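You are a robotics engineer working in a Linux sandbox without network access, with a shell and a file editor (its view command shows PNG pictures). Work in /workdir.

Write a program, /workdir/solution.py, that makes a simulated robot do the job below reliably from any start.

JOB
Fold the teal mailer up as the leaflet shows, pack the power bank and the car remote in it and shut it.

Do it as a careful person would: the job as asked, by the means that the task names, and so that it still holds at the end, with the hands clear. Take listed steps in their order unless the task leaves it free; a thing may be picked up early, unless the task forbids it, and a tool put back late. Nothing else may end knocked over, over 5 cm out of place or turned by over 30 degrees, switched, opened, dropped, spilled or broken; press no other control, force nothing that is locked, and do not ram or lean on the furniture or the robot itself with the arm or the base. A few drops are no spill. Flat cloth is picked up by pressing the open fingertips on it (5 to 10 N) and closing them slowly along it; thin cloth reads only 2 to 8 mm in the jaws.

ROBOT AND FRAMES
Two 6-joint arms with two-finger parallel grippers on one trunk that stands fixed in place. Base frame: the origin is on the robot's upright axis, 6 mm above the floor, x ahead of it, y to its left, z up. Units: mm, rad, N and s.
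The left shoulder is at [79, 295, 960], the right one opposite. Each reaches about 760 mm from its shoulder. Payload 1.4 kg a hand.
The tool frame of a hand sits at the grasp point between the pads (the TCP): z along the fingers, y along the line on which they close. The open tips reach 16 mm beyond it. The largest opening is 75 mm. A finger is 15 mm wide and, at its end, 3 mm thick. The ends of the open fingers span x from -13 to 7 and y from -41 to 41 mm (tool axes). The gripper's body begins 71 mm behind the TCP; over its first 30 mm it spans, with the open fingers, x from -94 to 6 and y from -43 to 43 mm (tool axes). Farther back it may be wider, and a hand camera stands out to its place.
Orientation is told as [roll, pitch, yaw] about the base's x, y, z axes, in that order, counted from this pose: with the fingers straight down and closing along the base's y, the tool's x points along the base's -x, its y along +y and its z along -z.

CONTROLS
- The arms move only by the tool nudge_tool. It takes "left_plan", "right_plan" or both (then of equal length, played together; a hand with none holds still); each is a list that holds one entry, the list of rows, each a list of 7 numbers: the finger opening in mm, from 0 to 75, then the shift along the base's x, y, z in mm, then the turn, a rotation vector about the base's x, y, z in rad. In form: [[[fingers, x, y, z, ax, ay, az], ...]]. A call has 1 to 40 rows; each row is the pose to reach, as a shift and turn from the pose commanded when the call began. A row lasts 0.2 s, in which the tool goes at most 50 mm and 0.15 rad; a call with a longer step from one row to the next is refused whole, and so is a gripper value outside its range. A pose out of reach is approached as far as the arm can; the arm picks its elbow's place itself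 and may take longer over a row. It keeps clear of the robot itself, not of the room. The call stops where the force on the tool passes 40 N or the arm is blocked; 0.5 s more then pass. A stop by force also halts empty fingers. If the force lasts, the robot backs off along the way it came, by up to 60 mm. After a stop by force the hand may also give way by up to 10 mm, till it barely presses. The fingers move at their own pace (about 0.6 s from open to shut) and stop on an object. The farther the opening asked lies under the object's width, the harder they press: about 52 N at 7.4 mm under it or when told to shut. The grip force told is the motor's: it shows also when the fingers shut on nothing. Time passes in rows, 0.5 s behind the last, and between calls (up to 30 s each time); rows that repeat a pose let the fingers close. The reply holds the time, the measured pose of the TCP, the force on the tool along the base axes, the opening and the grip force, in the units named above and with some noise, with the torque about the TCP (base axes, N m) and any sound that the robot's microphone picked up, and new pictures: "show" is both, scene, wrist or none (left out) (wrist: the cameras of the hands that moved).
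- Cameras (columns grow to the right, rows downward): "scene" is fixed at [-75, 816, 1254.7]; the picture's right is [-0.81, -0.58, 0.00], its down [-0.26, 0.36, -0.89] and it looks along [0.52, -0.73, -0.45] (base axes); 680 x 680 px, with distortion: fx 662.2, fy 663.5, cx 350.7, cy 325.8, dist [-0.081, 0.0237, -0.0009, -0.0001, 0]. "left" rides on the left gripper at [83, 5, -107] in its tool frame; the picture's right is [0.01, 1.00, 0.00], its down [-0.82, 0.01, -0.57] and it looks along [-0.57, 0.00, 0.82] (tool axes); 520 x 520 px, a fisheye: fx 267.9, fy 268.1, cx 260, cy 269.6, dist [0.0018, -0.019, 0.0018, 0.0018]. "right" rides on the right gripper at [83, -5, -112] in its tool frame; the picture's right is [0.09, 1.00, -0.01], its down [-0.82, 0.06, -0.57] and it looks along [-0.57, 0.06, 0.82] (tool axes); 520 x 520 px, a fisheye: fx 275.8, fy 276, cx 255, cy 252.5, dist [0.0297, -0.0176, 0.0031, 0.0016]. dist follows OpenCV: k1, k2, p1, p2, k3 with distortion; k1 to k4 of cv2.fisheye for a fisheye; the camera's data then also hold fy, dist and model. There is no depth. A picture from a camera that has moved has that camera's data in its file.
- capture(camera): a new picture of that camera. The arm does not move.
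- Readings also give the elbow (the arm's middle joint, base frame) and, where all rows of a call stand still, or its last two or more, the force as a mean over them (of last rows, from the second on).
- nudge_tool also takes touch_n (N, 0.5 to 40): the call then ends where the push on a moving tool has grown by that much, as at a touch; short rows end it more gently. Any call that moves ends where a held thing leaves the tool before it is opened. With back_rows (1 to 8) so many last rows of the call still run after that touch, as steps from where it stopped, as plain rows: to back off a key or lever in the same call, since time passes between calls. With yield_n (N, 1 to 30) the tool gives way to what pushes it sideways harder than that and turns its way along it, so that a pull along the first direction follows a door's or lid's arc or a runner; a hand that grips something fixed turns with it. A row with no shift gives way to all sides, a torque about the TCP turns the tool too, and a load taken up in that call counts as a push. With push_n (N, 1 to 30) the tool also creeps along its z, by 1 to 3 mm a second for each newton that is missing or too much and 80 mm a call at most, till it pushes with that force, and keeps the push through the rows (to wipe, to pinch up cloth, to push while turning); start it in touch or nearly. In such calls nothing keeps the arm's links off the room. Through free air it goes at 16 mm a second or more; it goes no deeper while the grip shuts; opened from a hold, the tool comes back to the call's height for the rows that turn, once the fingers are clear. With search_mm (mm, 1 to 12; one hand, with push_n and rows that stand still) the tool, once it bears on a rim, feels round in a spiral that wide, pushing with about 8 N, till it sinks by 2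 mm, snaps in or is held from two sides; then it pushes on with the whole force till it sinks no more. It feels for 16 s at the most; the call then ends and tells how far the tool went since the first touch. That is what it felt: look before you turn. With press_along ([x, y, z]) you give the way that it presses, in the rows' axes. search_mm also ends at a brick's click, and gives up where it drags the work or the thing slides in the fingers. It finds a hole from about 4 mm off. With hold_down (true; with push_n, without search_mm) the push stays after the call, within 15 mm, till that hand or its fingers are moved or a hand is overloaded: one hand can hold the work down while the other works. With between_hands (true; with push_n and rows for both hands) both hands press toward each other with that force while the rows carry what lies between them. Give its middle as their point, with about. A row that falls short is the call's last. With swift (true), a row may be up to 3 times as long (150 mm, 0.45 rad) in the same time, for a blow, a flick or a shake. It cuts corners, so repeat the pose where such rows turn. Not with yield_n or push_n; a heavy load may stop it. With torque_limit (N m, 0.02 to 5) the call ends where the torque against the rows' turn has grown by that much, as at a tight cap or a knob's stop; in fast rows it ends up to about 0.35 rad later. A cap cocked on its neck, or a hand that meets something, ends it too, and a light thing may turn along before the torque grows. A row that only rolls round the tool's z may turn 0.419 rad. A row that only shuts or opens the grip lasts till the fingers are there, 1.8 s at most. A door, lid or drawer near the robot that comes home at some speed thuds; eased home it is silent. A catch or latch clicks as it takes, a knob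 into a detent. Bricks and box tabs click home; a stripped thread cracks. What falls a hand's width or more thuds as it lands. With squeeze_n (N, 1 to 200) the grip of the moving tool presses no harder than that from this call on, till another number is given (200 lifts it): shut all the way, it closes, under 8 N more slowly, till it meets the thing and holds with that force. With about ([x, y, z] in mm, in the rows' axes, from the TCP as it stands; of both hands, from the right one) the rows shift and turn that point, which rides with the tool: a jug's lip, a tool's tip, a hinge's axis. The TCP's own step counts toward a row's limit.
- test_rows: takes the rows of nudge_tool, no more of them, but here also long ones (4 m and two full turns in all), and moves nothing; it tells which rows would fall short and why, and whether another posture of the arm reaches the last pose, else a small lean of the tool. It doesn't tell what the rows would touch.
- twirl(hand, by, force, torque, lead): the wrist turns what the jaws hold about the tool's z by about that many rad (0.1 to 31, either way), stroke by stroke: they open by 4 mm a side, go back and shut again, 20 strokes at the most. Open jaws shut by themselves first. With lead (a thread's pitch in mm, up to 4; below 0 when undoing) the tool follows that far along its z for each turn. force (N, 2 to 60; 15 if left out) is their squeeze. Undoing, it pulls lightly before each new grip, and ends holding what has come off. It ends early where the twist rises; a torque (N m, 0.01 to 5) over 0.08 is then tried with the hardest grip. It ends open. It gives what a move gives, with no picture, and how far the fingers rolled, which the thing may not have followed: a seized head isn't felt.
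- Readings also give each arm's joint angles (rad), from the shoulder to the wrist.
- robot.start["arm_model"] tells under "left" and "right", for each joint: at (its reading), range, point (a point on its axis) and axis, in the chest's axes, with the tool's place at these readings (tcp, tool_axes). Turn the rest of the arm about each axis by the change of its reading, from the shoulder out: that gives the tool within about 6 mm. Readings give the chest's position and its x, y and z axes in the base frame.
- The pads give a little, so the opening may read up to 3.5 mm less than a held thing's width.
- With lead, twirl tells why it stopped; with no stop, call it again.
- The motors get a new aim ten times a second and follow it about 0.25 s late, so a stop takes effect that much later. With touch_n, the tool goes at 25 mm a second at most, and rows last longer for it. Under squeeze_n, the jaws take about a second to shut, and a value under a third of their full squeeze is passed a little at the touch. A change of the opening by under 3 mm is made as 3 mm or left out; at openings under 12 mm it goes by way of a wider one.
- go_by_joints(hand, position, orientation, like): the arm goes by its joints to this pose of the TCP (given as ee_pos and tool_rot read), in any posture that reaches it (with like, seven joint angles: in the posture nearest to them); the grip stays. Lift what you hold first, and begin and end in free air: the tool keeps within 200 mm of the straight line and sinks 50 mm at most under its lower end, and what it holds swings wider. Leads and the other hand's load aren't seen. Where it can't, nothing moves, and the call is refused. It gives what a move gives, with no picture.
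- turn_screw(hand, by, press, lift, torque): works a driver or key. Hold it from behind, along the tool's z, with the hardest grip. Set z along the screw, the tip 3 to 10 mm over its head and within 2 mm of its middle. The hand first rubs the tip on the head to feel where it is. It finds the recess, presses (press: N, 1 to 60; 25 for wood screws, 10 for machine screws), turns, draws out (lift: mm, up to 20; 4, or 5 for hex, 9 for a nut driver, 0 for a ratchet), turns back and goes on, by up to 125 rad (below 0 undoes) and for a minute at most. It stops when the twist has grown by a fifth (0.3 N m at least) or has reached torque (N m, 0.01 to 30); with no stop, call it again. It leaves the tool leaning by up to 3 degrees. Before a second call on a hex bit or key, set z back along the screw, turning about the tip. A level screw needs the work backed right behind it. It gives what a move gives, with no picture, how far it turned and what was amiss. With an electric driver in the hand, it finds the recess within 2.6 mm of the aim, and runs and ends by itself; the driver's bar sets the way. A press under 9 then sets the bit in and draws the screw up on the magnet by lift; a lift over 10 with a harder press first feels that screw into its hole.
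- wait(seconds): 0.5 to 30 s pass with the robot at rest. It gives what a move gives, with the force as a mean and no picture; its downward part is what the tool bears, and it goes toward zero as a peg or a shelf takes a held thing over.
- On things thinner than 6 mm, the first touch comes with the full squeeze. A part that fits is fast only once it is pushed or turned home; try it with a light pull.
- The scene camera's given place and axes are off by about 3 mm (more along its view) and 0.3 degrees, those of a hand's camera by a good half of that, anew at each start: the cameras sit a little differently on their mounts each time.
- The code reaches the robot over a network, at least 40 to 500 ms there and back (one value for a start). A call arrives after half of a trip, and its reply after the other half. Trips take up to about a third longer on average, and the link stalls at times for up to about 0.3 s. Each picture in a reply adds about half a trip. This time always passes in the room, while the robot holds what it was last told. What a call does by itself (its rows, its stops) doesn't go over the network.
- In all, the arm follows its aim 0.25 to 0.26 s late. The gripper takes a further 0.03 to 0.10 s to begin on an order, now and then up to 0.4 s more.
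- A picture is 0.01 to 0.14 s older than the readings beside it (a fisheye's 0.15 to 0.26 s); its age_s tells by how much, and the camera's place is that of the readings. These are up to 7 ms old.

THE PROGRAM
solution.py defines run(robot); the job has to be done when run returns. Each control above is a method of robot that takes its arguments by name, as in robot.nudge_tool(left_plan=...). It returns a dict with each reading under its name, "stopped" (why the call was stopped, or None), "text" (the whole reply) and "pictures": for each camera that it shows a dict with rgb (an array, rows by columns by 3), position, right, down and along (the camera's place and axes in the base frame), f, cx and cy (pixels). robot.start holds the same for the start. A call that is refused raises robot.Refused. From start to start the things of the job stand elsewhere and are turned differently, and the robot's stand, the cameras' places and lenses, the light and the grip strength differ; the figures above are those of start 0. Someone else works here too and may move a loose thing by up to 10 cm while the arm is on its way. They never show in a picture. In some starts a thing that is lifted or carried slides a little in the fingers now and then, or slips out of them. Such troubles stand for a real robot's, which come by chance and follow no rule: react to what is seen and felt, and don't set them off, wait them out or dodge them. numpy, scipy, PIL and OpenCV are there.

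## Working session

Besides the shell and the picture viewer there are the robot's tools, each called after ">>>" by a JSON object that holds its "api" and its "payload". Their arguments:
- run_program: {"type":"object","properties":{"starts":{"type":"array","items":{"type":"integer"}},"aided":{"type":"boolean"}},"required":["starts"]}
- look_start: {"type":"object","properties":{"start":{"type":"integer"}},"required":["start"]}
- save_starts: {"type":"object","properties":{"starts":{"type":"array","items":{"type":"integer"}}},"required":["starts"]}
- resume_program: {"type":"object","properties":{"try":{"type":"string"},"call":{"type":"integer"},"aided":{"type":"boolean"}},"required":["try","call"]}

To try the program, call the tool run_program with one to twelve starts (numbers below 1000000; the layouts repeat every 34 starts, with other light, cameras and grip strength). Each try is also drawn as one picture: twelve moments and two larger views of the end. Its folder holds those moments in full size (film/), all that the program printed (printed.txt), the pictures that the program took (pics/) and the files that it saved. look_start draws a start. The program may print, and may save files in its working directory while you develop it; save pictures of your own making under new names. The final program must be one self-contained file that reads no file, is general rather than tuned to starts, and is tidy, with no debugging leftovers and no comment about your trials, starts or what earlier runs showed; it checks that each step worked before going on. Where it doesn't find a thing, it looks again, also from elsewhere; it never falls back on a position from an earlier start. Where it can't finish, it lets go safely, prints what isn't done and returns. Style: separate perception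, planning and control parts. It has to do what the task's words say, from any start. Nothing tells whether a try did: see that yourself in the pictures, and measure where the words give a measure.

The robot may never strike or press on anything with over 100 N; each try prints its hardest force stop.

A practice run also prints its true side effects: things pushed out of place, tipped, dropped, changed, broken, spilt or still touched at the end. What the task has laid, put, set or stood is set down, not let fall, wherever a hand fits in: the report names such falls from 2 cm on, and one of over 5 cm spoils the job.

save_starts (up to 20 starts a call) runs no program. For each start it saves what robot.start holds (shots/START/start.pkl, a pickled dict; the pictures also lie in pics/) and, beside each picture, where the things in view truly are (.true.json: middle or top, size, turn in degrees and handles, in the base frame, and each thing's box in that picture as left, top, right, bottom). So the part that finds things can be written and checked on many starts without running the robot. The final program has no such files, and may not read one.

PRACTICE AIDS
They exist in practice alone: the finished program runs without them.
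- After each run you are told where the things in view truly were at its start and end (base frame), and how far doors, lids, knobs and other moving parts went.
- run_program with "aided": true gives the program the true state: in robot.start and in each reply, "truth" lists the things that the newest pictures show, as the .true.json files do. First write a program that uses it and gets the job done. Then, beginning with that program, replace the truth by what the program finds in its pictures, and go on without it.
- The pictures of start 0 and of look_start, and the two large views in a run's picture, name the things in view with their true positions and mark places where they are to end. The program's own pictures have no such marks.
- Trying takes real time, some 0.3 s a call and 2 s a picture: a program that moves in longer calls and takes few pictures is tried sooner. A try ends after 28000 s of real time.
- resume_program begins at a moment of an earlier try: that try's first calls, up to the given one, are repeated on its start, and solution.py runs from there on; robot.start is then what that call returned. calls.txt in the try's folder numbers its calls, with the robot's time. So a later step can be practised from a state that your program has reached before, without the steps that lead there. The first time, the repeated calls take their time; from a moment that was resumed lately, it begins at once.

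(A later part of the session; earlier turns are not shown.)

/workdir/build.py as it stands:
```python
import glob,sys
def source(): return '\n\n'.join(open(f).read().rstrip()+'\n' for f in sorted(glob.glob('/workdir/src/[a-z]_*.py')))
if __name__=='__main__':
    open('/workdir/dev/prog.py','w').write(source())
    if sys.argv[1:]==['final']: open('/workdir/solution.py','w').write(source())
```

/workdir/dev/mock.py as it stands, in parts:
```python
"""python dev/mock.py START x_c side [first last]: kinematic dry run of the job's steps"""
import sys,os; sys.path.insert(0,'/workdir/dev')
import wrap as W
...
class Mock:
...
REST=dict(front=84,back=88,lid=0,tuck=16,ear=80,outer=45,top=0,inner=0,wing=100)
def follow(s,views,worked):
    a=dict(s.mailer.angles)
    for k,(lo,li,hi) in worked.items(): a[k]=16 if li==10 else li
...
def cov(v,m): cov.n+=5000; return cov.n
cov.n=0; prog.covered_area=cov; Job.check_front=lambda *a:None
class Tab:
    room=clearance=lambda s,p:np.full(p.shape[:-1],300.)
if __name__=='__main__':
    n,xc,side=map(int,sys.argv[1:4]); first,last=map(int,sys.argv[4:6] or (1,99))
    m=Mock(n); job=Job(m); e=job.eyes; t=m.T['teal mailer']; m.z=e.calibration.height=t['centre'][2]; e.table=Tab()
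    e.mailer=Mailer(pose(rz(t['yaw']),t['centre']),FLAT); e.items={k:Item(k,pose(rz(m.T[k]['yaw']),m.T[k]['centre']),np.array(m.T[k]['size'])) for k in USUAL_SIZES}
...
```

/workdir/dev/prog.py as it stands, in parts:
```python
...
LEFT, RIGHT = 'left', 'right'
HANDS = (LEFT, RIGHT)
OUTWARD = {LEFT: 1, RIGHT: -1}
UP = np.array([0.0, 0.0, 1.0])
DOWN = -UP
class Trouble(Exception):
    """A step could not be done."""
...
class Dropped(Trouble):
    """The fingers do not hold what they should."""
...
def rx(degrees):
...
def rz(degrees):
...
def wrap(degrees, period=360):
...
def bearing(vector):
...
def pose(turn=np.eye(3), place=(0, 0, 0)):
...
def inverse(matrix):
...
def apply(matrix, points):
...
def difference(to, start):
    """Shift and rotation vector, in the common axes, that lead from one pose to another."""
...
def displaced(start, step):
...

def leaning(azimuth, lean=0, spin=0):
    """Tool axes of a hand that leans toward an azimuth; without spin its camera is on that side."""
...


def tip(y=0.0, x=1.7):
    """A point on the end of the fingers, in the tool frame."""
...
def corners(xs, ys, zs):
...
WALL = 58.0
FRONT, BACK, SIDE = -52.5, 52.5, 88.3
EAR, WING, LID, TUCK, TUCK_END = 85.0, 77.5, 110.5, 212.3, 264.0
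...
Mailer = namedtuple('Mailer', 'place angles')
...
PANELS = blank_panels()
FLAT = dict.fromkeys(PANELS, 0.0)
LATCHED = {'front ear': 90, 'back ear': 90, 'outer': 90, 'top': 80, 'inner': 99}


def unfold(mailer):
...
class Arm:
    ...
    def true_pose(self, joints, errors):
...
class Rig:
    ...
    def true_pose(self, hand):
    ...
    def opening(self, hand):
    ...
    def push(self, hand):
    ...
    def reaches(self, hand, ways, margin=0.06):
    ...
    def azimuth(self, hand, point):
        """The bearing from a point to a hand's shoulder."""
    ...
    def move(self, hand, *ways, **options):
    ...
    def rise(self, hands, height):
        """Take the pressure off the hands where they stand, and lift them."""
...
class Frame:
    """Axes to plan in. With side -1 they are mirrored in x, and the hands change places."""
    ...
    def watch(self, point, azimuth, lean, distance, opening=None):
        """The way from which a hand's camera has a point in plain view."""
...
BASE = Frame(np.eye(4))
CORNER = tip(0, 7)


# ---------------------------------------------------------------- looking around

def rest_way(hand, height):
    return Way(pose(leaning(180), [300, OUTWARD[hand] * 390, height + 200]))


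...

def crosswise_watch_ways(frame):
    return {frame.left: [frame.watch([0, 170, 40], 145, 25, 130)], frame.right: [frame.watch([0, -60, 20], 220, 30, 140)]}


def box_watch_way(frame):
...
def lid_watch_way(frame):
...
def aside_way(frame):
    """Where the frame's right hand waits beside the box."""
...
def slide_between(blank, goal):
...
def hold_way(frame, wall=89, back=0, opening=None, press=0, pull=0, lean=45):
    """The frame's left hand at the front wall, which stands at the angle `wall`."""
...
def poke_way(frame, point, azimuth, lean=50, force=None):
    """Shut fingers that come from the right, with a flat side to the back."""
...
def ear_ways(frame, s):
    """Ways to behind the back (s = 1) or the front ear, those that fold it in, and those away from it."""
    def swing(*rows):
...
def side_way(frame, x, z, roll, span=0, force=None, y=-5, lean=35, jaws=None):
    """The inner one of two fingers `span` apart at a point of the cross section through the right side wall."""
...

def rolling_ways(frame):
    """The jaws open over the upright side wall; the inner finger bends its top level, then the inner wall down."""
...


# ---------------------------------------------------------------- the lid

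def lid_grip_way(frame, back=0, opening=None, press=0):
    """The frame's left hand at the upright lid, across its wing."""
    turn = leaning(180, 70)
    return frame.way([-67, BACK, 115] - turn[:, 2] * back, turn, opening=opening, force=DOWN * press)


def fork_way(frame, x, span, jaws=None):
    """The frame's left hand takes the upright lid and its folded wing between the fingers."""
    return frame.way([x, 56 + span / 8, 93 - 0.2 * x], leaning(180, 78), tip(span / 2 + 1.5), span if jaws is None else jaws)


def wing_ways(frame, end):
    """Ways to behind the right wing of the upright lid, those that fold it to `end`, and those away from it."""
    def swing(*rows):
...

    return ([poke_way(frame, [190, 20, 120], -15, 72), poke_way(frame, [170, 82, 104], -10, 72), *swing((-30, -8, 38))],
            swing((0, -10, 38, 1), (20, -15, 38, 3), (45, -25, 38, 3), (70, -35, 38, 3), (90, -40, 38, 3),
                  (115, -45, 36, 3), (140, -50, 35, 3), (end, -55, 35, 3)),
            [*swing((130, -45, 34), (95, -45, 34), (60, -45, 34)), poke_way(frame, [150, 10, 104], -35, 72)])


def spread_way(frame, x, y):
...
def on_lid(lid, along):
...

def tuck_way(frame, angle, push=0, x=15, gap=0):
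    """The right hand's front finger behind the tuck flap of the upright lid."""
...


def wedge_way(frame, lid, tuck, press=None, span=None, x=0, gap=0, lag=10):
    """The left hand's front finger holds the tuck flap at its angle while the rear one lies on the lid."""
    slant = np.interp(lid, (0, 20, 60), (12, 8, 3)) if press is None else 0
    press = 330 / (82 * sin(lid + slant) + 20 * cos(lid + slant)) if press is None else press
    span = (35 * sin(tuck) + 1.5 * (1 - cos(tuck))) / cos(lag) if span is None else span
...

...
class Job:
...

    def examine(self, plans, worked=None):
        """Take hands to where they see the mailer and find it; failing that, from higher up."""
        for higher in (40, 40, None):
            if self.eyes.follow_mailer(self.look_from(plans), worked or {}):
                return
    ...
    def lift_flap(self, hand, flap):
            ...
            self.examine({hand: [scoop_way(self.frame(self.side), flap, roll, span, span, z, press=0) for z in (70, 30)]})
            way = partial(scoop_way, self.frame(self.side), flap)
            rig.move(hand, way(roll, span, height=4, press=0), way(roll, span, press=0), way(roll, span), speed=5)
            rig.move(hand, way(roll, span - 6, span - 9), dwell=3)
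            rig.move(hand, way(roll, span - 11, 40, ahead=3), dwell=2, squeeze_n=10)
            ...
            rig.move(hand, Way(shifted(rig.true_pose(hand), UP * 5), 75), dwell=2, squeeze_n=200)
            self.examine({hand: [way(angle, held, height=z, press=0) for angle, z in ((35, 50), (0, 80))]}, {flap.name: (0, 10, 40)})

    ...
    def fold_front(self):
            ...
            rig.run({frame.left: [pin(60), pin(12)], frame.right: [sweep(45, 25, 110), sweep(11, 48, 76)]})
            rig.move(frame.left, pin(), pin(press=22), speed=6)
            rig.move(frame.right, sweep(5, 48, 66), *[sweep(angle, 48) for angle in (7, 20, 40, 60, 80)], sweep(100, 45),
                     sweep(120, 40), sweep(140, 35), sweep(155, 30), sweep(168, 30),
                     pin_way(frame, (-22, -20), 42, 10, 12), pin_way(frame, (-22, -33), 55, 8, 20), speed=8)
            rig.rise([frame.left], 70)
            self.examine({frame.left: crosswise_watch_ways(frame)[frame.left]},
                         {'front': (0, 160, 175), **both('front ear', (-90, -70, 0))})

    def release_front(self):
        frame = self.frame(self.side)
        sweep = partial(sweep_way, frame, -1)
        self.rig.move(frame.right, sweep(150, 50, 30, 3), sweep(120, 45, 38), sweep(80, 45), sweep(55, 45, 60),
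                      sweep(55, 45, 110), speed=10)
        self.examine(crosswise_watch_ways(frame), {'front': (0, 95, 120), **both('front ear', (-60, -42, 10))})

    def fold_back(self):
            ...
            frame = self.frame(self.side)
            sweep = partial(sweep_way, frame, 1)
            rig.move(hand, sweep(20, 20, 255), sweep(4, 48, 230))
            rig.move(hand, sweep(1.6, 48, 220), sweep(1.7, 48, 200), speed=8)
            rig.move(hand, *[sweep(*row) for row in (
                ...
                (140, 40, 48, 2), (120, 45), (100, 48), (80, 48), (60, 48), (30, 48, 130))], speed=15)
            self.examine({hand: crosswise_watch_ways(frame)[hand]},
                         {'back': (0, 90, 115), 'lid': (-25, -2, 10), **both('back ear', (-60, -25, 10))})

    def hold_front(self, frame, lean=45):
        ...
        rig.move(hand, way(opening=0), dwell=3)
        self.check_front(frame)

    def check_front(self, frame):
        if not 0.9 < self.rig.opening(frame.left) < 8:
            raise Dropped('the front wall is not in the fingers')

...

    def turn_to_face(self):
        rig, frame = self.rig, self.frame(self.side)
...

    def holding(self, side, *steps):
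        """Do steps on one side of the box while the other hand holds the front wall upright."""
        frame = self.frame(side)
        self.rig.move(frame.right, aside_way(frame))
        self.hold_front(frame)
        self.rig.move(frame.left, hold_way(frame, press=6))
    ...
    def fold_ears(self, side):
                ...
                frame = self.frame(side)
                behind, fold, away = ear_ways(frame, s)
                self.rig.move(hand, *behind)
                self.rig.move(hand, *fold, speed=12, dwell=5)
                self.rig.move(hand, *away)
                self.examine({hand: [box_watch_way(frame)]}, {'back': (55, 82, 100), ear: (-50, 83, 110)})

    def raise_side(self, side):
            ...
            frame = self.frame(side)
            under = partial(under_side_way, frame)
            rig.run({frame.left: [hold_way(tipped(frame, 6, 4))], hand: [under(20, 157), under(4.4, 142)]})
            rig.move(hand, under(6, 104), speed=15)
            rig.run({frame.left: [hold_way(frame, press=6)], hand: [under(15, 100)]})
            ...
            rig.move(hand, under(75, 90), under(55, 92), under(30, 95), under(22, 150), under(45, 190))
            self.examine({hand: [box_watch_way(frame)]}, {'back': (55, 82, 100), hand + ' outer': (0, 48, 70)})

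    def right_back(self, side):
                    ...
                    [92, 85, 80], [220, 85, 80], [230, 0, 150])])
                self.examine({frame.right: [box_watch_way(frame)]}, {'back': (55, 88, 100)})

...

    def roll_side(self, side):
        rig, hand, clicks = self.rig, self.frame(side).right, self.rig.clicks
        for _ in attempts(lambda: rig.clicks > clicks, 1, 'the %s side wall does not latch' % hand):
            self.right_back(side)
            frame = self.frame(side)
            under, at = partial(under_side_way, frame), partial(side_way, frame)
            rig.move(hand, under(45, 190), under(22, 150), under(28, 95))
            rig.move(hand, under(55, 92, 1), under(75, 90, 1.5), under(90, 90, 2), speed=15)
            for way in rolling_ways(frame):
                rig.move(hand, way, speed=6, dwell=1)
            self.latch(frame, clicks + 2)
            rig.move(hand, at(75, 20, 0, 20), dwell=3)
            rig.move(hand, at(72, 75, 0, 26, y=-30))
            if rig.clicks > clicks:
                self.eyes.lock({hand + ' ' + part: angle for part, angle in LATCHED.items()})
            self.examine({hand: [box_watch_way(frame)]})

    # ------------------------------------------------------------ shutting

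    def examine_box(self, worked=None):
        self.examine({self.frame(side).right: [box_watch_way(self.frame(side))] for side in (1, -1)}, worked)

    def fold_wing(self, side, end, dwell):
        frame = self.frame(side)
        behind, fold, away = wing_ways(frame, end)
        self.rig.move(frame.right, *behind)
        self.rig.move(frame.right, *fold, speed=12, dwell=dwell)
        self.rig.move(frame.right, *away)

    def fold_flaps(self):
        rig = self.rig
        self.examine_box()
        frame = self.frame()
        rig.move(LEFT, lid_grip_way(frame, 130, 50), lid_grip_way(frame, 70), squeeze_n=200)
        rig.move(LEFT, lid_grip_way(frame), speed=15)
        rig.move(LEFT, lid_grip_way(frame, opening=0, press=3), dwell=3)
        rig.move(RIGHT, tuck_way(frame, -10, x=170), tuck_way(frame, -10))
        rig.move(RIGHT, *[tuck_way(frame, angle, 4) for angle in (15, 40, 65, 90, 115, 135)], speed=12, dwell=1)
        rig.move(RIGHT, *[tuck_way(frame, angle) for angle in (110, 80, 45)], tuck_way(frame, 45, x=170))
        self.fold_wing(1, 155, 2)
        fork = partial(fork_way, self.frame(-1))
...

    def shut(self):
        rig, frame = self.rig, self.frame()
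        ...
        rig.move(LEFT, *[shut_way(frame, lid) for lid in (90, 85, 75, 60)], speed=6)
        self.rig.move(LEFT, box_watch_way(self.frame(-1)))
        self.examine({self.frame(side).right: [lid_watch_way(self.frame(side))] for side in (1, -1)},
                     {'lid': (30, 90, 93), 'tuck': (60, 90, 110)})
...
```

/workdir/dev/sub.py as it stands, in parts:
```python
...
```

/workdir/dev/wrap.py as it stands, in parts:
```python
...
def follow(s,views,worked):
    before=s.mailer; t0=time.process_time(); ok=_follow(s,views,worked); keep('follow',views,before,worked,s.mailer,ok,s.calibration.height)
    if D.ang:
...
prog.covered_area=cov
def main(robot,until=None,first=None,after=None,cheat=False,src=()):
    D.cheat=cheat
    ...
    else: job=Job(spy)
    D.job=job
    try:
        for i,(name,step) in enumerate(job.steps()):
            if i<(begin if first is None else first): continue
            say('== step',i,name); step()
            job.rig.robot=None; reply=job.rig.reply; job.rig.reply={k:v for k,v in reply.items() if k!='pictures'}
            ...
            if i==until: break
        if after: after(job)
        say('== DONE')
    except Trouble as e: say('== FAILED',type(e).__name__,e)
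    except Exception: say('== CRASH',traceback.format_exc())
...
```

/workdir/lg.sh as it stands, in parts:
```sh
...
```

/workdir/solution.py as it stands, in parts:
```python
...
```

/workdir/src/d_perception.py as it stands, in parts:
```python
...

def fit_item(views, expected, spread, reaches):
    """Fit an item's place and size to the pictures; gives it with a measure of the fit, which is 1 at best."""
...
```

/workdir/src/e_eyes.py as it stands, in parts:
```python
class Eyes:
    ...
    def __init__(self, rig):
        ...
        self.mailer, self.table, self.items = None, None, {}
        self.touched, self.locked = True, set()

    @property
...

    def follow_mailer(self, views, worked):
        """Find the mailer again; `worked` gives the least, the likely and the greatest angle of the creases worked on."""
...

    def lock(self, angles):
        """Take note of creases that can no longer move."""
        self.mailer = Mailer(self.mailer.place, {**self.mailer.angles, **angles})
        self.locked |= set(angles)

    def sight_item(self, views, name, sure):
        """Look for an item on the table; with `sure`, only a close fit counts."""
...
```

```bash
cd /workdir
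cat > /tmp/e.py <<'EOF'
import sys; sys.path.insert(0,'/workdir/dev')
from sub import sub
sub('a','''def leaning(''','''def levelled(tilted, height):
    return pose(rz(bearing(tilted[:, 0])), [*tilted[:2, 3], height])


def leaning(''',
'''OUTWARD = {LEFT: 1, RIGHT: -1}
''','''OUTWARD = {LEFT: 1, RIGHT: -1}
''')
sub('f',('def rolling_ways(frame):','\n\n# ---------------------------------------------------------------- the lid'),
'''def rolling_ways(frame, curled):
    """Ways to behind the side wall, those that stand it upright, and those that roll it into the box.

    The outer finger stays outside the wall while the inner one bends its top level and then the inner wall down.
    """
    under, at = partial(under_side_way, frame), partial(side_way, frame)
    roll = [at(x, z, turn, span, [across, 0, -down]) for x, z, turn, span, across, down in (
        (86, 76, 35, 28, -4, 1), (78, 70, 35, 31, -5, 4), (73, 64, 35, 29, -4, 8), (72, 59, 35, 28, -2, 11),
        (72, 56, 35, 28, 0, 13), (66, 50, 28, 32, 1, 8), (64, 38, 15, 30, 1, 5), (68, 30, 0, 24, 0, 3),
        (74, 26, -4, 19, 0, 0), (78, 26, 0, 14, 0, 0))]
    if curled:
        return [under(45, 190), at(175, 72, 48, 36)], [at(100, 66, 48, 36), at(85, 68, 40, 36, [-2, 0, 0])], roll[1:]
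    return [under(45, 190), under(22, 150), under(28, 95)], [under(55, 92, 1), under(75, 90, 1.5), under(90, 90, 2)], roll
''',
('def tuck_way(','def wedge_way('),
'''def tuck_ways(frame, push):
    """Ways to behind the upright lid's tuck flap, those that fold it with one finger, and those away from it."""
    def at(angle, force=0, x=15):
        return frame.way(on_lid(0, TUCK - LID) + rx(angle) @ [x, 3, 41], leaning(0, 50), tip(24, 7), 45,
                         rx(angle) @ [0, -force, 0])

    return ([at(-10, x=170), at(-10)], [at(20, push / 2)] + [at(angle, push) for angle in (45, 70, 92, 114, 132)],
            [at(110), at(80), at(45), at(45, x=170)])


''',
'''CORNER = tip(0, 7)
''','''CORNER = tip(0, 7)


def braced(hold, push):
    """The way of a holding hand that also takes up the level part of the other hand's push."""
    force = -push.force[:3] * [1, 1, 0]
    return hold._replace(force=hold.force + np.r_[force, np.cross(push.pose[:3, 3] - hold.pose[:3, 3], force)])
''',
'''leaning(180, 78), tip(span / 2 + 1.5), span if jaws is None else jaws)''','''leaning(180, 78), tip(span / 2 + 1.5),
                     span if jaws is None else jaws, np.zeros(3))''')
sub('e','''        self.touched, self.locked = True, set()
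''','''        self.touched, self.locked, self.worked = True, set(), {}
''',
('    def follow_mailer(self','    def lock('),
'''    def expect(self, worked):
        """Take note of the least, the likely and the greatest angle at which creases will be found next."""
        self.worked = {name: limits for name, limits in {**self.worked, **worked}.items() if name not in self.locked}

    def follow_mailer(self, views):
        """Find the mailer again, and the angles of the creases that were worked on."""
        height, worked = self.calibration.height, self.worked
        likely = {**self.mailer.angles, **{name: limits[1] for name, limits in worked.items()}}
        loose = {name: 12 if name in worked else 6 if abs(likely[name]) > 8 else 1
                 for name in list(PANELS)[1:] if name not in self.locked}
        for anew, angles in itertools.product((False, True), (likely, self.mailer.angles)):
            place = search_place(views, angles, height, range(0, 360, 4)) if anew else self.mailer.place
            mailer = fit_mailer(views, Mailer(place, angles), self.ON_TABLE, loose, self.WIDE)[0]._replace(angles=angles)
            for name in filter(worked.get, PANELS):
                mailer = search_crease(views, mailer, name, *worked[name])
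            mailer, _, found, due = fit_mailer(views, mailer, self.ON_TABLE, loose, self.CLOSE)
            if found > max(50, 0.6 * due):
                self.mailer, self.worked = Mailer(levelled(mailer.place, height), mailer.angles), {}
                return True
        return False

''',
'''        self.locked |= set(angles)
''','''        self.locked |= set(angles)
        self.expect({})
''')
sub('g','def examine(self, plans, worked=None):','def examine(self, plans):',
'self.look_from(plans), worked or {}):','self.look_from(plans)):',
# scoop
'''            way = partial(scoop_way, self.frame(self.side), flap)
''','''            way = partial(scoop_way, self.frame(self.side), flap)
            self.eyes.expect({flap.name: (0, 10, 40)})
''',
''' for angle, z in ((35, 50), (0, 80))]}, {flap.name: (0, 10, 40)})''',''' for angle, z in ((35, 50), (0, 80))]})''',
# front
'''            rig.move(frame.left, pin(), pin(press=22), speed=6)
''','''            rig.move(frame.left, pin(), pin(press=22), speed=6)
            self.eyes.expect({'front': (0, 160, 175), **both('front ear', (-90, -70, 0))})
''',
'''[frame.left]},
                         {'front': (0, 160, 175), **both('front ear', (-90, -70, 0))})''','[frame.left]})',
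'''        sweep = partial(sweep_way, frame, -1)
        self.rig.move''','''        sweep = partial(sweep_way, frame, -1)
        self.eyes.expect({'front': (0, 95, 120), **both('front ear', (-60, -42, 10))})
        self.rig.move''',
'''(frame), {'front': (0, 95, 120), **both('front ear', (-60, -42, 10))})''','(frame))',
'''            sweep = partial(sweep_way, frame, 1)
''','''            sweep = partial(sweep_way, frame, 1)
            self.eyes.expect({'back': (0, 90, 115), 'lid': (-25, -2, 10), **both('back ear', (-60, -25, 10))})
''',
'''[hand]},
                         {'back': (0, 90, 115), 'lid': (-25, -2, 10), **both('back ear', (-60, -25, 10))})''','[hand]})',
# ears
'''                behind, fold, away = ear_ways(frame, s)
''','''                behind, fold, away = ear_ways(frame, s)
                self.eyes.expect({'back': (55, 82, 100), ear: (-50, 83, 110)})
''',
''', {'back': (55, 82, 100), ear: (-50, 83, 110)})''',')',
'''            under = partial(under_side_way, frame)
''','''            under = partial(under_side_way, frame)
            self.eyes.expect({'back': (55, 82, 100), hand + ' outer': (0, 48, 70)})
''',
''', {'back': (55, 82, 100), hand + ' outer': (0, 48, 70)})''',')',
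'''                frame = self.frame(side)
                self.rig.move(frame.right, *[poke_way''','''                frame = self.frame(side)
                self.eyes.expect({'back': (55, 88, 100)})
                self.rig.move(frame.right, *[poke_way''',
''', {'back': (55, 88, 100)})''',')',
('    def roll_side(self','    def shut(self'),
'''    def roll_side(self, side):
        rig, hand = self.rig, self.frame(side).right
        for _ in attempts(lambda: hand + ' inner' in self.eyes.locked, 4, 'the %s side wall does not latch' % hand):
            self.right_back(side)
            frame, clicks = self.frame(side), rig.clicks
            behind, upright, roll = rolling_ways(frame, self.angle(hand + ' top') + self.angle(hand + ' inner') > 30)
            self.eyes.expect({hand + ' outer': (20, 52, 90), hand + ' top': (0, 52, 90), hand + ' inner': (-10, 50, 110)})
            rig.move(hand, *behind)
            rig.move(hand, *upright, speed=15)
            for way in roll:
                rig.move(hand, way, speed=6, dwell=1)
                if rig.push(hand) > 20:
                    rig.rise([hand], 60)
                    break
            else:
                self.latch(frame, clicks + 2)
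                if rig.clicks > clicks:
                    self.eyes.lock({hand + ' ' + part: angle for part, angle in LATCHED.items()})
                rig.move(hand, side_way(frame, 75, 20, 0, 20), dwell=3)
                rig.move(hand, side_way(frame, 72, 75, 0, 26, y=-30))
            self.examine({hand: [box_watch_way(frame)]})

    # ------------------------------------------------------------ shutting

    def examine_box(self):
        self.examine({self.frame(side).right: [box_watch_way(self.frame(side))] for side in (1, -1)})

    def fold_against(self, frame, hold, ways, dwell):
        """The frame's right hand folds a flap while the left one braces the lid; where that gives way, it goes along."""
        rig, (behind, fold, away) = self.rig, ways
        in_hand = inverse(rig.true_pose(frame.left)) @ frame.place

        def taken_along(way):
            place = levelled(rig.true_pose(frame.left) @ in_hand, frame.place[2, 3])
            return way._replace(pose=place @ inverse(frame.place) @ way.pose)

        rig.move(frame.right, *behind)
        for way in fold:
            rig.run({frame.right: [taken_along(way)], frame.left: [braced(hold, way)]}, speed=12, dwell=dwell * (way is fold[-1]))
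        rig.run({frame.right: [taken_along(way) for way in away], frame.left: [hold]}, speed=20)
        self.examine({frame.right: [box_watch_way(frame)]})

    def fold_wing(self, side, hold, least, end, dwell):
        wing = self.frame(side).right + ' wing'
        for attempt in attempts(lambda: self.angle(wing) > least, 3, 'the lid\\'s %s does not stay in' % wing):
            self.eyes.expect({wing: (0, least + 10, 120)})
            self.fold_against(self.frame(side), hold, wing_ways(self.frame(side), end, 3.5 + attempt), dwell)

    def fold_flaps(self):
        rig = self.rig
        self.examine_box()
        frame = self.frame()
        hold = lid_grip_way(frame, opening=0, press=3)
        rig.move(LEFT, lid_grip_way(frame, 130, 50), lid_grip_way(frame, 70), squeeze_n=200)
        rig.move(LEFT, lid_grip_way(frame), speed=15)
        rig.move(LEFT, hold, dwell=3)
        for attempt in attempts(lambda: self.angle('tuck') > 60, 3, 'the tuck flap does not stay folded'):
            self.eyes.expect({'tuck': (0, 70, 110)})
            self.fold_against(self.frame(), hold, tuck_ways(self.frame(), 5.5 + attempt), 2)
        self.fold_wing(1, hold, 60, 150, 1)
        fork = partial(fork_way, self.frame(-1))
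        rig.move(RIGHT, fork(-120, 35), fork(-90, 35))
        rig.move(RIGHT, fork(-45, 35), fork(-45, 20), speed=12)
        rig.move(RIGHT, fork(-45, 8, 0), dwell=5)
        rig.move(LEFT, lid_grip_way(frame, opening=30), dwell=2)
        rig.move(LEFT, lid_grip_way(frame, 110))
        self.eyes.expect({'right wing': (171, 172, 173)})
        self.fold_wing(-1, fork(-45, 8, 0), 84, 168, 30)
        self.eyes.expect({'right wing': (30, 102, 120)})
        rig.move(RIGHT, fork(-45, 35), dwell=2)
        rig.move(RIGHT, fork(-90, 35), fork(-150, 35))
        self.examine_box()
        for side in (1, -1):
            frame = self.frame(side)
            if self.angle(frame.right + ' wing') > 95:
                rig.move(frame.right, *[spread_way(frame, *point) for point in ((140, -30), (48, -20), (48, 10))])
                rig.move(frame.right, spread_way(frame, 70, 10), speed=6, dwell=1)
                rig.move(frame.right, *[spread_way(frame, *point) for point in ((55, 10), (55, -20), (140, -40))])
                self.examine_box()

''',
'''        self.rig.move(LEFT, box_watch_way(self.frame(-1)))
''','''        self.eyes.expect({'lid': (30, 90, 93), 'tuck': (60, 90, 110)})
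        self.rig.move(LEFT, box_watch_way(self.frame(-1)))
''',
''' for side in (1, -1)},
                     {'lid': (30, 90, 93), 'tuck': (60, 90, 110)})''',' for side in (1, -1)})')
sub('f','def wing_ways(frame, end):','def wing_ways(frame, end, push):',
('            swing((0, -10, 38, 1), (20, -15, 38, 3)','            [*swing((130, -45, 34), (95, -45, 34), (60, -45, 34)), poke_way(frame, [150, 10, 104]'),
'''            swing((10, -12, 38, push / 2), *[(*row, push) for row in (
                (35, -20, 38), (62, -32, 38), (90, -40, 38), (115, -45, 36), (138, -50, 35), (end, -55, 35))]),
''')
sub('dev/wrap.py','def follow(s,views,worked):\n    before=s.mailer;','def follow(s,views):\n    worked=s.worked; before=s.mailer;','_follow(s,views,worked)','_follow(s,views)',
"    D.job=job\n","    D.job=job; job.eyes.__dict__.setdefault('worked',{})\n")
sub('dev/mock.py','def follow(s,views,worked):\n','def follow(s,views):\n    worked,s.worked=s.worked,{}\n')
EOF
python3 /tmp/e.py && python3 build.py && NF=1 python3 dev/mock.py 22 405 1 && python3 dev/mock.py 22 490 -1 9 10; echo "import sys; sys.path.insert(0,'/workdir/dev')
from wrap import main
def run(robot): main(robot,until=11,src=[80])" > solution.py
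```

```text
calls 268 time 622 fold_front+13 hands near -25; fold_back+10 hands near -26; fold_back+13 hands near -29
calls 55 time 124 fold_against+11 leant 2; fold_against+12 leant 2; fold_flaps+22 leant 4
```

>>> {"api": "resume_program", "payload": {"try": "080_start22", "call": 397, "aided": true}}

```text
start 22: the program ran to its end; ended at 887 s after 82 calls; force stops 0; side effects: none; picture: runs/081_start22/film.png
truly, at the start (base frame, mm): teal mailer middle [383.0, -29.0, 732.0], turned -91.0 degrees; power bank middle [547.0, -272.0, 738.0], turned 104.0 degrees; teal mailer inside top [387.0, -30.0, 734.0], turned -91.0 degrees; car remote middle [282.0, 168.0, 739.0], turned 119.0 degrees; teal mailer left front ear middle [304.0, 79.0, 732.0], turned to -0.0 degrees (shut 90.0, open 0.0); teal mailer left outer wall middle [384.0, 88.0, 732.0], turned to -0.0 degrees (shut 90.0, open 0.0); teal mailer left wall top middle [385.0, 120.0, 732.0], turned to 0.0 degrees (shut 90.0, open 0.0); teal mailer front wall middle [302.0, -29.0, 732.0], turned to 0.0 degrees (shut 90.0, open 0.0); teal mailer left inner wall middle [385.0, 152.0, 732.0], turned to 0.0 degrees (shut 90.0, open 0.0); teal mailer left back ear middle [464.0, 77.0, 732.0], turned to 0.0 degrees (shut 90.0, open 0.0); teal mailer back wall middle [465.0, -30.0, 732.0], turned to -0.0 degrees (shut 90.0, open 0.0); teal mailer right front ear middle [302.0, -136.0, 732.0], turned to -0.0 degrees (shut 90.0, open 0.0); teal mailer right outer wall middle [382.0, -147.0, 732.0], turned to -0.0 degrees (shut 90.0, open 0.0); teal mailer left lid wing middle [546.0, 67.0, 732.0], turned to 0.0 degrees (shut 90.0, open 0.0); teal mailer lid middle [545.0, -31.0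, 732.0], turned to -0.0 degrees (shut 90.0, open 0.0); teal mailer right back ear middle [462.0, -138.0, 732.0], turned to 0.0 degrees (shut 90.0, open 0.0)
truly, at the end (base frame, mm): teal mailer left wall top middle [406.0, 94.0, 791.0], turned to 80.8 degrees (shut 90.0, open 0.0); teal mailer right wall top middle [398.0, -76.0, 791.0], turned to 80.7 degrees (shut 90.0, open 0.0); teal mailer left outer wall middle [406.0, 97.0, 761.0], turned to 89.6 degrees (shut 90.0, open 0.0); teal mailer right outer wall middle [398.0, -79.0, 761.0], turned to 89.6 degrees (shut 90.0, open 0.0); teal mailer left inner wall middle [406.0, 90.0, 763.0], turned to 98.4 degrees (shut 90.0, open 0.0); teal mailer right inner wall middle [399.0, -72.0, 763.0], turned to 98.5 degrees (shut 90.0, open 0.0); teal mailer right lid wing middle [400.0, -67.0, 767.0], turned to 92.7 degrees (shut 90.0, open 0.0); teal mailer front wall middle [349.0, 11.0, 761.0], turned to 89.1 degrees (shut 90.0, open 0.0); teal mailer lid middle [402.0, 9.0, 788.0], turned to 91.3 degrees (shut 90.0, open 0.0)
truly, parts that move: teal mailer left front ear turns from 90 (shut) to 0 (open) degrees: -0 at the start, -64.5 to 160.3 on the way, 89.5 at the end; teal mailer left outer wall turns from 90 (shut) to 0 (open) degrees: -0 at the start, -0 to 90.4 on the way, 89.6 at the end; teal mailer left wall top turns from 90 (shut) to 0 (open) degrees: 0 at the start, 0 to 98.4 on the way, 80.8 at the end; teal mailer front wall turns from 90 (shut) to 0 (open) degrees: 0 at the start, 0 to 156.7 on the way, 89.1 at the end; teal mailer left inner wall turns from 90 (shut) to 0 (open) degrees: 0 at the start, 0 to 103.5 on the way, 98.4 at the end; teal mailer left back ear turns from 90 (shut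) to 0 (open) degrees: 0 at the start, -49.3 to 161.2 on the way, 89.5 at the end; teal mailer back wall turns from 90 (shut) to 0 (open) degrees: -0 at the start, -0 to 153.6 on the way, 91.3 at the end; teal mailer right front ear turns from 90 (shut) to 0 (open) degrees: -0 at the start, -64.5 to 160.7 on the way, 89.5 at the end
```

```bash
cd /workdir; bash lg.sh 81 22 9 | cut -c1-150
```

```text
== step 9 flaps
398 examine_box+1 r e[0 -1 -1] F[0 -1 1] o59/0 l e[-3 1 -1] F[1 0 -1] o41/0 |409 4 y-90|lfe=90 lo=90 lt=81 front=89 li=98 lbe=90 back=90 rfe=90 ro=90 
 SEEN 0s [417.4 -2.4] -91.7 tuck=7(12)
401 fold_flaps+5 l e[-2 1 0] F[-1 2 -1] o50/0 
402 fold_flaps+6 l e[0 0 2] F[-1 3 -1] o50/0 
403 fold_flaps+7 l e[-3 0 -3] F[-1 1 4] o2/59 |410 3 y-90|lid=0
404 fold_against+9 r e[0 1 0] F[2 -6 -1] o45/0 
405 fold_against+11 r e[2 -4 -3] F[0 5 0] o45/0 l e[-3 1 -3] F[-1 0 4] o2/58 |409 4 y-91|lw=2 tuck=23
406 fold_against+11 r e[2 -3 -3] F[-2 5 4] o45/0 l e[-3 2 -3] F[-1 -5 1] o2/58 |408 4 y-92|tuck=43
407 fold_against+11 r e[2 -3 -3] F[-1 3 4] o45/0 l e[-3 0 -3] F[0 -3 3] o2/58 tuck=68
408 fold_against+11 r e[2 2 -1] F[0 1 5] o45/0 l e[-2 0 -3] F[-1 0 2] o2/58 tuck=88
409 fold_against+11 r e[2 2 -1] F[1 1 3] o45/0 l e[-2 0 -3] F[2 0 1] o2/58 |409 4 y-91|tuck=113
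410 fold_against+11 r e[3 5 0] F[2 -5 3] o45/1 l e[-1 -2 -3] F[0 1 0] o2/58 |410 3 y-90|tuck=134
411 fold_against+12 r e[0 0 -2] F[-1 -3 -2] o45/0 l e[-3 0 -3] F[0 0 2] o2/58 tuck=70
412 fold_against+13 r e[1 0 -1] F[-1 1 0] o45/0 
 SEEN 0s [418.6 -2.1] -91.5 tuck=71(70)
414 fold_against+9 r e[2 -1 0] F[1 3 -1] o0/44 
415 fold_against+11 r e[0 -3 -1] F[0 2 0] o0/44 l e[-3 2 -3] F[0 0 3] o2/58 |409 4 y-92|rw=8
416 fold_against+11 r e[0 -2 -1] F[1 3 -2] o0/44 l e[-2 3 -3] F[0 -4 3] o2/58 |407 5 y-94|lw=6 rw=17
417 fold_against+11 r e[2 0 -1] F[4 3 -1] o0/44 l e[0 -1 -2] F[-1 -3 0] o2/58 |402 7 y-96|lw=7 rw=27
418 fold_against+11 r e[5 8 0] F[4 3 -1] o0/45 l e[-1 -5 -2] F[-4 0 5] o3/57 |397 9 y-97|lw=9 rw=37
419 fold_against+11 r e[12 15 0] F[9 1 1] o0/45 l e[-2 -6 -3] F[-6 0 4] o3/58 |397 11 y-97|rw=46
420 fold_against+11 r e[19 20 0] F[10 3 2] o0/45 l e[-4 -6 -3] F[-8 0 4] o2/58 |399 11 y-95|lw=7 lid=-2 rw=55
421 fold_against+11 r e[24 22 1] F[11 0 1] o0/45 l e[-5 -6 -3] F[-10 2 6] o2/58 |402 11 y-92|lw=4 rw=64
422 fold_against+12 r e[0 -1 -2] F[0 -1 -1] o0/44 l e[-1 -7 -3] F[-1 -4 1] o2/58 |396 4 y-94|rw=30
423 fold_against+13 r e[1 -1 -1] F[0 1 -1] o0/44 |396 4 y-93|
 SEEN 0s [403.9 -1.4] -94.7 rw=28(30)
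425 fold_against+9 r e[0 -3 -2] F[1 2 -2] o0/44 |397 4 y-93|
426 fold_against+11 r e[1 -6 0] F[1 2 -1] o0/45 l e[-2 1 -2] F[0 -1 1] o2/58 |406 3 y-92|rw=35
427 fold_against+11 r e[-1 -10 0] F[0 2 -2] o0/44 l e[-2 3 -2] F[-1 -3 1] o2/58 |409 4 y-93|lid=0 rw=48
428 fold_against+11 r e[-1 -7 -1] F[2 2 0] o0/44 l e[0 1 -2] F[-1 -3 0] o2/58 |408 4 y-92|rw=65
429 fold_against+11 r e[-1 -4 0] F[2 1 3] o0/45 l e[0 -1 -2] F[-2 0 -1] o2/58 |407 4 y-92|rw=89
430 fold_against+11 r e[1 0 2] F[2 1 2] o0/44 l e[0 -3 -3] F[-1 1 1] o2/58 |407 3 y-92|lw=2 rw=108
431 fold_against+11 r e[2 3 3] F[1 -1 -3] o0/44 l e[0 -4 -3] F[-1 3 1] o2/58 |407 3 y-90|rw=127
432 fold_against+11 r e[3 4 3] F[1 -1 -1] o0/45 l e[-1 -5 -3] F[-2 3 1] o2/58 |407 2 y-90|lw=0 rw=136
433 fold_against+12 r e[1 0 0] F[-1 0 -2] o0/45 l e[-3 -2 -3] F[0 -2 3] o2/57 |408 3 y-90|rw=69
434 fold_against+13 r e[0 -1 -2] F[0 0 -1] o0/45 
 SEEN 0s [417. -2.8] -91.3 rw=68(69)
436 fold_flaps+13 r e[0 -2 -2] F[0 1 0] o36/0 rw=73
437 fold_flaps+14 r e[2 -2 -1] F[1 -2 0] o21/0 |409 3 y-90|rw=152
438 fold_flaps+15 r e[1 -4 -1] F[2 -3 1] o6/58 |408 5 y-91|rw=172
439 fold_flaps+16 l e[-1 -1 -1] F[-1 0 0] o30/0 
440 fold_flaps+17 l e[0 1 0] F[2 -4 1] o30/0 |408 6 y-91|
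441 fold_against+9 l e[0 0 0] F[0 1 0] o0/45 |408 6 y-92|
442 fold_against+11 l e[0 1 1] F[1 3 0] o0/45 r e[1 -1 -1] F[-1 -2 1] o6/58 |409 9 y-91|lw=14
443 fold_against+11 l e[0 -2 1] F[-2 3 -2] o0/44 r e[1 0 -1] F[3 -2 2] o6/58 lw=38
444 fold_against+11 l e[1 -3 1] F[-2 3 -1] o0/44 r e[1 0 -1] F[2 -4 2] o6/58 |410 8 y-91|lw=64
445 fold_against+11 l e[0 -2 3] F[-1 1 1] o0/44 r e[0 -1 0] F[0 -3 0] o6/58 |410 7 y-91|lw=89
446 fold_against+11 l e[0 1 2] F[-1 0 2] o0/44 r e[-1 -2 0] F[1 2 -2] o6/58 lw=112
447 fold_against+11 l e[0 2 3] F[-2 0 -2] o0/44 r e[0 -3 0] F[1 3 0] o6/58 |409 7 y-92|lw=132
448 fold_against+11 l e[-2 2 2] F[-1 -3 0] o0/45 r e[1 -4 0] F[1 3 0] o6/58 |411 7 y-93|lw=157
449 fold_against+12 l e[-2 0 -1] F[0 -1 1] o0/44 r e[1 -2 0] F[1 -1 0] o6/58 lw=92
450 fold_against+13 l e[0 1 0] F[0 1 0] o0/45 
 SEEN 0s [419.1 -0.3] -94.7 lw=91(92) rw=171(172)
452 fold_flaps+21 r e[1 -2 -2] F[0 2 -2] o35/0 |412 8 y-93|lid=-2 rw=135
453 fold_flaps+22 r e[1 -1 -1] F[-2 -3 1] o35/0 rw=104
454 examine_box+1 r e[1 -2 -1] F[-1 0 -1] o35/0 l e[-1 0 1] F[-1 -1 0] o0/44 
 SEEN 0s [420. 2.] -94.3 rw=107(104)
457 fold_flaps+27 r e[1 0 1] F[2 -2 2] o0/44 
458 fold_flaps+28 r e[1 -1 -1] F[-2 0 -1] o0/44 rw=93
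459 fold_flaps+29 r e[2 -1 -2] F[0 0 0] o0/44 
460 examine_box+1 r e[2 0 0] F[1 -1 -1] o0/45 l e[0 1 0] F[1 1 -1] o0/44 
 SEEN 0s [420.1 1.4] -94.3
== step 10 shut
463 shut+3 r e[4 2 -1] F[0 0 1] o0/44 
464 shut+4 l e[-2 -1 0] F[1 1 0] o50/0 
465 shut+5 l e[-5 -1 -5] F[2 2 4] o32/0 lid=4 tuck=127
466 shut+6 l e[-3 -3 -5] F[0 1 3] o32/2 |405 8 y-93|back=91 lid=67 tuck=131
467 shut+7 l e[-3 3 1] F[-2 -1 2] o70/1 |404 9 y-92|tuck=104
468 shut+8 l e[-6 -5 -6] F[0 2 10] o70/0 |402 9 y-92|lid=91 tuck=88
469 shut+9 l e[0 1 -1] F[0 0 0] o70/0 
470 shut+11 l e[0 -1 -1] F[0 2 1] o70/0 
471 shut+12 r e[2 0 -1] F[1 -1 0] o0/45 l e[-1 0 0] F[0 -1 0] o70/0 
 SEEN 0s [409.9 3.5] -93.4 lid=85(91) tuck=90(88)
== step 11 end
474 retreat+9 l e[0 0 0] F[0 0 0] o75/0 
475 retreat+9 l e[0 0 0] F[2 0 0] o75/0 
476 retreat+9 l e[-1 0 0] F[1 -1 1] o75/0 
477 retreat+9 r e[1 -1 -1] F[-1 0 -1] o0/45 
478 retreat+9 r e[2 -2 -2] F[-1 0 -1] o0/44 
479 retreat+9 r e[2 0 -1] F[0 -3 0] o0/44 
== DONE
cpu 3 {'lfe': 90, 'lo': 90, 'lt': 81, 'front': 89, 'li': 98, 'lbe': 90, 'back': 91, 'rfe': 90, 'ro': 90, 'lw': 92, 'lid': 91, 'rbe': 90, 'ri': 98, 'rt
```

```bash
cd /workdir
cat > /tmp/e.py <<'EOF'
import sys; sys.path.insert(0,'/workdir/dev')
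from sub import sub
sub('f','[-67, BACK, 115]','[-56, BACK, 124]')
sub('b',"LATCHED = {'front ear': 90, 'back ear': 90, 'outer': 90, 'top': 80, 'inner': 99}\n",
"LATCHED = {'front ear': 90, 'back ear': 90, 'outer': 90, 'top': 80, 'inner': 99}\nSHUT = {**dict.fromkeys(PANELS, 90.0), 'floor': 0.0}\n")
sub('d','def fit_item(','''def teal_above(view, place):
    """The share of teal in the space just over the box, which is empty once the lid is down."""
    view = view.without(Mailer(place, SHUT))
    pixels = view.pixels(apply(place, corners(range(-70, 71, 4), range(-44, 21, 4), WALL + np.arange(4, 25, 2))))
    return view.sample(view.teal & view.clear, pixels).sum() / max(1, view.sample(view.clear, pixels).sum())


def fit_item(''')
sub('f','def crosswise_watch_ways(','''def overview_way(rig, hand, place):
    """Where a hand sees the mailer from, clear of it however far it is folded."""
    point = place[:3, 3] + [0, OUTWARD[hand] * 90, 50]
    return BASE.watch(point, rig.azimuth(hand, point) - OUTWARD[hand] * 15, 32, 190)


def crosswise_watch_ways(''')
sub('g',('    def turn_to_face(self','    def holding(self'),
'''    def faces_robot(self):
        shift, turn = slide_between(self.eyes.mailer.place, self.facing)
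        return np.linalg.norm(shift) < 50 and abs(turn) < 15

    def turn_to_face(self):
        rig = self.rig
        for _ in attempts(self.faces_robot, 2, 'the box could not be turned'):
            frame = self.frame(self.side)
            lean = np.interp(frame.place[0, 3], (365, 490), (17, 32))
            self.rest(frame.right)
            rig.move(frame.left, *[frame.way(point, leaning(170, lean)) for point in (
                [-60, 170, 200], [-70, 100, 245], [-80, -40, 245])])
            self.hold_front(frame, lean)
            step = difference(self.facing, frame.place)
            frames = [Frame(displaced(frame.place, step * np.repeat([part ** 2, part], 3)), self.side)
                      for part in np.linspace(0, 1, 8)]
            rig.move(frame.left, *[hold_way(each, 86, 3, lean=lean) for each in frames],
                     hold_way(frames[-1], 86, lean=lean), turn=0.08)
            self.check_front(frame)
            self.eyes.mailer = self.eyes.mailer._replace(place=self.facing)
            self.let_go(frames[-1], lean)

''',
'hold = lid_grip_way(frame, opening=0, press=3)','hold = lid_grip_way(frame, opening=0, press=5)',
'''        rig.move(LEFT, hold, dwell=3)
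''','''        rig.move(LEFT, lid_grip_way(frame, opening=0), dwell=3)
        self.check_card(LEFT)
        rig.move(LEFT, hold)
''',
'''        rig.move(LEFT, lid_grip_way(frame, opening=30), dwell=2)
''','''        self.check_card(RIGHT)
        rig.move(LEFT, *[lid_grip_way(frame)] * 2, lid_grip_way(frame, opening=30), dwell=2)
''',
'self.check_front(frame)','self.check_card(frame.left)',
'''    def check_front(self, frame):
        if not 0.9 < self.rig.opening(frame.left) < 8:
            raise Dropped('the front wall is not in the fingers')''','''    def check_card(self, hand):
        if not 0.9 < self.rig.opening(hand) < 12:
            raise Dropped('the card is not in the fingers')''',
('''        for side in (1, -1):
            frame = self.frame(side)
            if self.angle(frame.right + ' wing') > 95''',None),
'''
    def spread_wings(self):
        """Ease each wing out until it stands square, so that it will pass between the side wall and the contents."""
        for side in (1, -1):
            hand = self.frame(side).right
            for attempt in attempts(lambda: self.angle(hand + ' wing') < 97, 3, 'the %s wing stands too far in' % hand):
                spread = partial(spread_way, self.frame(side))
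                self.eyes.expect({hand + ' wing': (75, 93, 115)})
                self.rig.move(hand, spread(140, -30), spread(48, -20), spread(48, 10))
                self.rig.move(hand, spread(70 + 2 * attempt, 10), speed=6, dwell=1)
                self.rig.move(hand, spread(55, 10), spread(55, -20), spread(140, -40))
                self.examine_box()

    def check_shut(self):
        views = self.examine({self.frame(side).right: [lid_watch_way(self.frame(side))] for side in (1, -1)})
        if min(teal_above(view, self.eyes.mailer.place) for view in views) > 0.15:
            raise Trouble('the lid does not stay shut')

    def shut(self):
        """Bring the lid down with the tuck flap held in, then press it home."""
        rig, frame, start = self.rig, self.frame(), np.clip(self.angle('lid'), 0, 90)
        wedge = partial(wedge_way, frame)
        self.eyes.expect({'lid': (-10, 90, 93), 'tuck': (-40, 88, 110)})
        rig.move(RIGHT, aside_way(frame))
        if start < 68:
            rig.move(LEFT, wedge(start, 65, 0, 50, -170, 25, 0), wedge(start, 65, 0, 50, 0, 20, 0),
                     wedge(start - 2, 68, 0, 50, lag=0))
            rig.move(LEFT, wedge(start, 85, 4, 48), wedge(start + 2, 105, 6, 42), wedge(start + 5, 124, 8), speed=8, dwell=1)
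            rig.move(LEFT, *[wedge(lid, 124) for lid in np.linspace(min(68, start + 15), 68, 5)], speed=6)
            rig.move(LEFT, shut_way(frame, 70, 3, 35, 45), shut_way(frame, 74, 3), speed=8)
        else:
            rig.move(LEFT, shut_way(frame, 20), shut_way(frame, 60))
        rig.move(LEFT, *[shut_way(frame, *row) for row in ((80, 6), (88, 7), (90, 12), (90, 22))], speed=4, dwell=5)
        rig.move(LEFT, *[shut_way(frame, lid) for lid in (90, 85, 75, 60)], speed=6)
        rig.move(LEFT, shut_way(frame, 30), box_watch_way(self.frame(-1)))
        self.check_shut()

    # ------------------------------------------------------------ the whole

    def steps(self):
        return [
            ('find the mailer', self.survey),
            ('clear the table around it', self.clear_space),
            ('slide it into reach', self.lay_crosswise),
            ('fold up the front and the back wall', self.raise_walls),
            ('turn the box', self.turn_to_face),
            ('fold the ears in', lambda: self.holding(self.side, self.fold_ears)),
            ('fold the first side wall', lambda: self.holding(-self.side, self.fold_ears, self.raise_side, self.roll_side)),
            ('fold the second side wall', lambda: self.holding(self.side, self.fold_ears, self.raise_side, self.roll_side)),
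            ('pack the car remote and the power bank', self.pack),
            ('fold the flaps of the lid', self.fold_flaps),
            ('set its wings square', self.spread_wings),
            ('shut the lid', self.shut)]

    def persist(self, step):
        """Do a step; where it goes wrong, let go, look at how things stand and begin it again."""
        for tries_left in (2, 1, 0):
            try:
                if tries_left < 2 and self.facing is not None:
                    self.examine({hand: [overview_way(self.rig, hand, self.eyes.mailer.place)] for hand in HANDS})
                return step()
            except Trouble as trouble:
                if not tries_left:
                    raise
                print('Trying again, as', trouble)
                self.retreat()


def run(robot):
    job = Job(robot)
    steps = job.steps()
    try:
        while steps:
            job.persist(steps[0][1])
            steps.pop(0)
        print('The mailer is folded, packed and shut.')
    except Trouble as trouble:
        print('Stopped, as %s. Not done: %s.' % (trouble, '; '.join(name for name, _ in steps)))
    finally:
        job.retreat()
''',
'''            if self.eyes.follow_mailer(self.look_from(plans)):
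                return
''','''            views = self.look_from(plans)
            if self.eyes.follow_mailer(views):
                return views
''')
sub('f','''    slant = np.interp(lid, (0, 20, 60), (12, 8, 3)) if press is None else 0
''','''    slant = np.interp(lid, (0, 20, 60), (12, 8, 3)) if press is None else -0.7 * max(0, lid - 5)
''')
sub('dev/mock.py','Job.check_front=lambda *a:None','Job.check_card=lambda *a:None; prog.teal_above=lambda *a:0')
sub('dev/wrap.py',"say('== step',i,name); step()","say('== step',i,name); job.persist(step) if retry else step()",
"cheat=False,src=()):","cheat=False,src=(),retry=True):",
"        if after: after(job)\n","        if after: after(job)\n        elif until is None: job.retreat()\n",
"prog.covered_area=cov\n","""prog.covered_area=cov
_above=prog.teal_above
def above(*a):
    s=_above(*a); say('   ABOVE %.2f'%s); return s
prog.teal_above=above; prog.print=lambda *a: say('== SAYS',*a)
""")
EOF
python3 /tmp/e.py && python3 build.py && NF=1 python3 dev/mock.py 22 405 1 && python3 dev/mock.py 22 490 -1 9 11; cat > /tmp/t.py <<'EOF'
import sys; sys.path.insert(0,'/workdir/dev')
from wrap import *
for d in ('080_start22','081_start22'):
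    e=[e for e in readlog('runs/%s/keep.pkl'%d) if e[0]=='follow'][-1]
    print([teal_above(v,e[7].place) for v in e[4]])
import mock
m=mock.Mock(22); g=m.g
for p in ([365,55,735],[365,-55,750],[425,0,735],[490,55,735],[490,-55,750],[425,80,740]):
    print(p,[g.reaches(h,[overview_way(g,h,pose(place=p))]) for h in HANDS],overview_way(g,LEFT,pose(place=p)).pose[:3,3])
EOF
python3 /tmp/t.py; cat > brief.sh <<'EOF'
# brief.sh RUN: per start, calls per step and anything unusual
for d in runs/$(printf %03d $1)_start*; do echo "#### $d"; awk '/^[0-9]+ /{n=$1} /^== step/{printf "%s@%s ",$3,n} /^== (SAYS|FAILED|CRASH|DONE)|NOT SEEN|passed its limit|blocked|thud|ABOVE|reach:/{printf "\n  [%s] %s\n",n,substr($0,1,130)}' $d/log.txt | grep -v '^$'; done
EOF
echo "import sys; sys.path.insert(0,'/workdir/dev')
from wrap import main
def run(robot): main(robot)" > solution.py
```

```text
calls 263 time 611 fold_front+13 hands near -25; fold_back+10 hands near -26; fold_back+13 hands near -29
calls 56 time 126 fold_against+11 leant 2; fold_against+12 leant 2; fold_flaps+25 leant 4
[np.float64(0.9261822376009228), np.float64(0.8574610244988864)]
[np.float64(0.0), np.float64(0.0)]
[365, 55, 735] [True, True] [324.8 181.1 975.3]
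[365, -55, 750] [True, True] [334.8  79.8 990.3]
[425, 0, 735] [True, True] [386.7 128.2 975.3]
[490, 55, 735] [True, True] [445.6 175.9 975.3]
[490, -55, 750] [True, True] [452.9  74.3 990.3]
[425, 80, 740] [True, True] [380.5 200.7 980.3]
```

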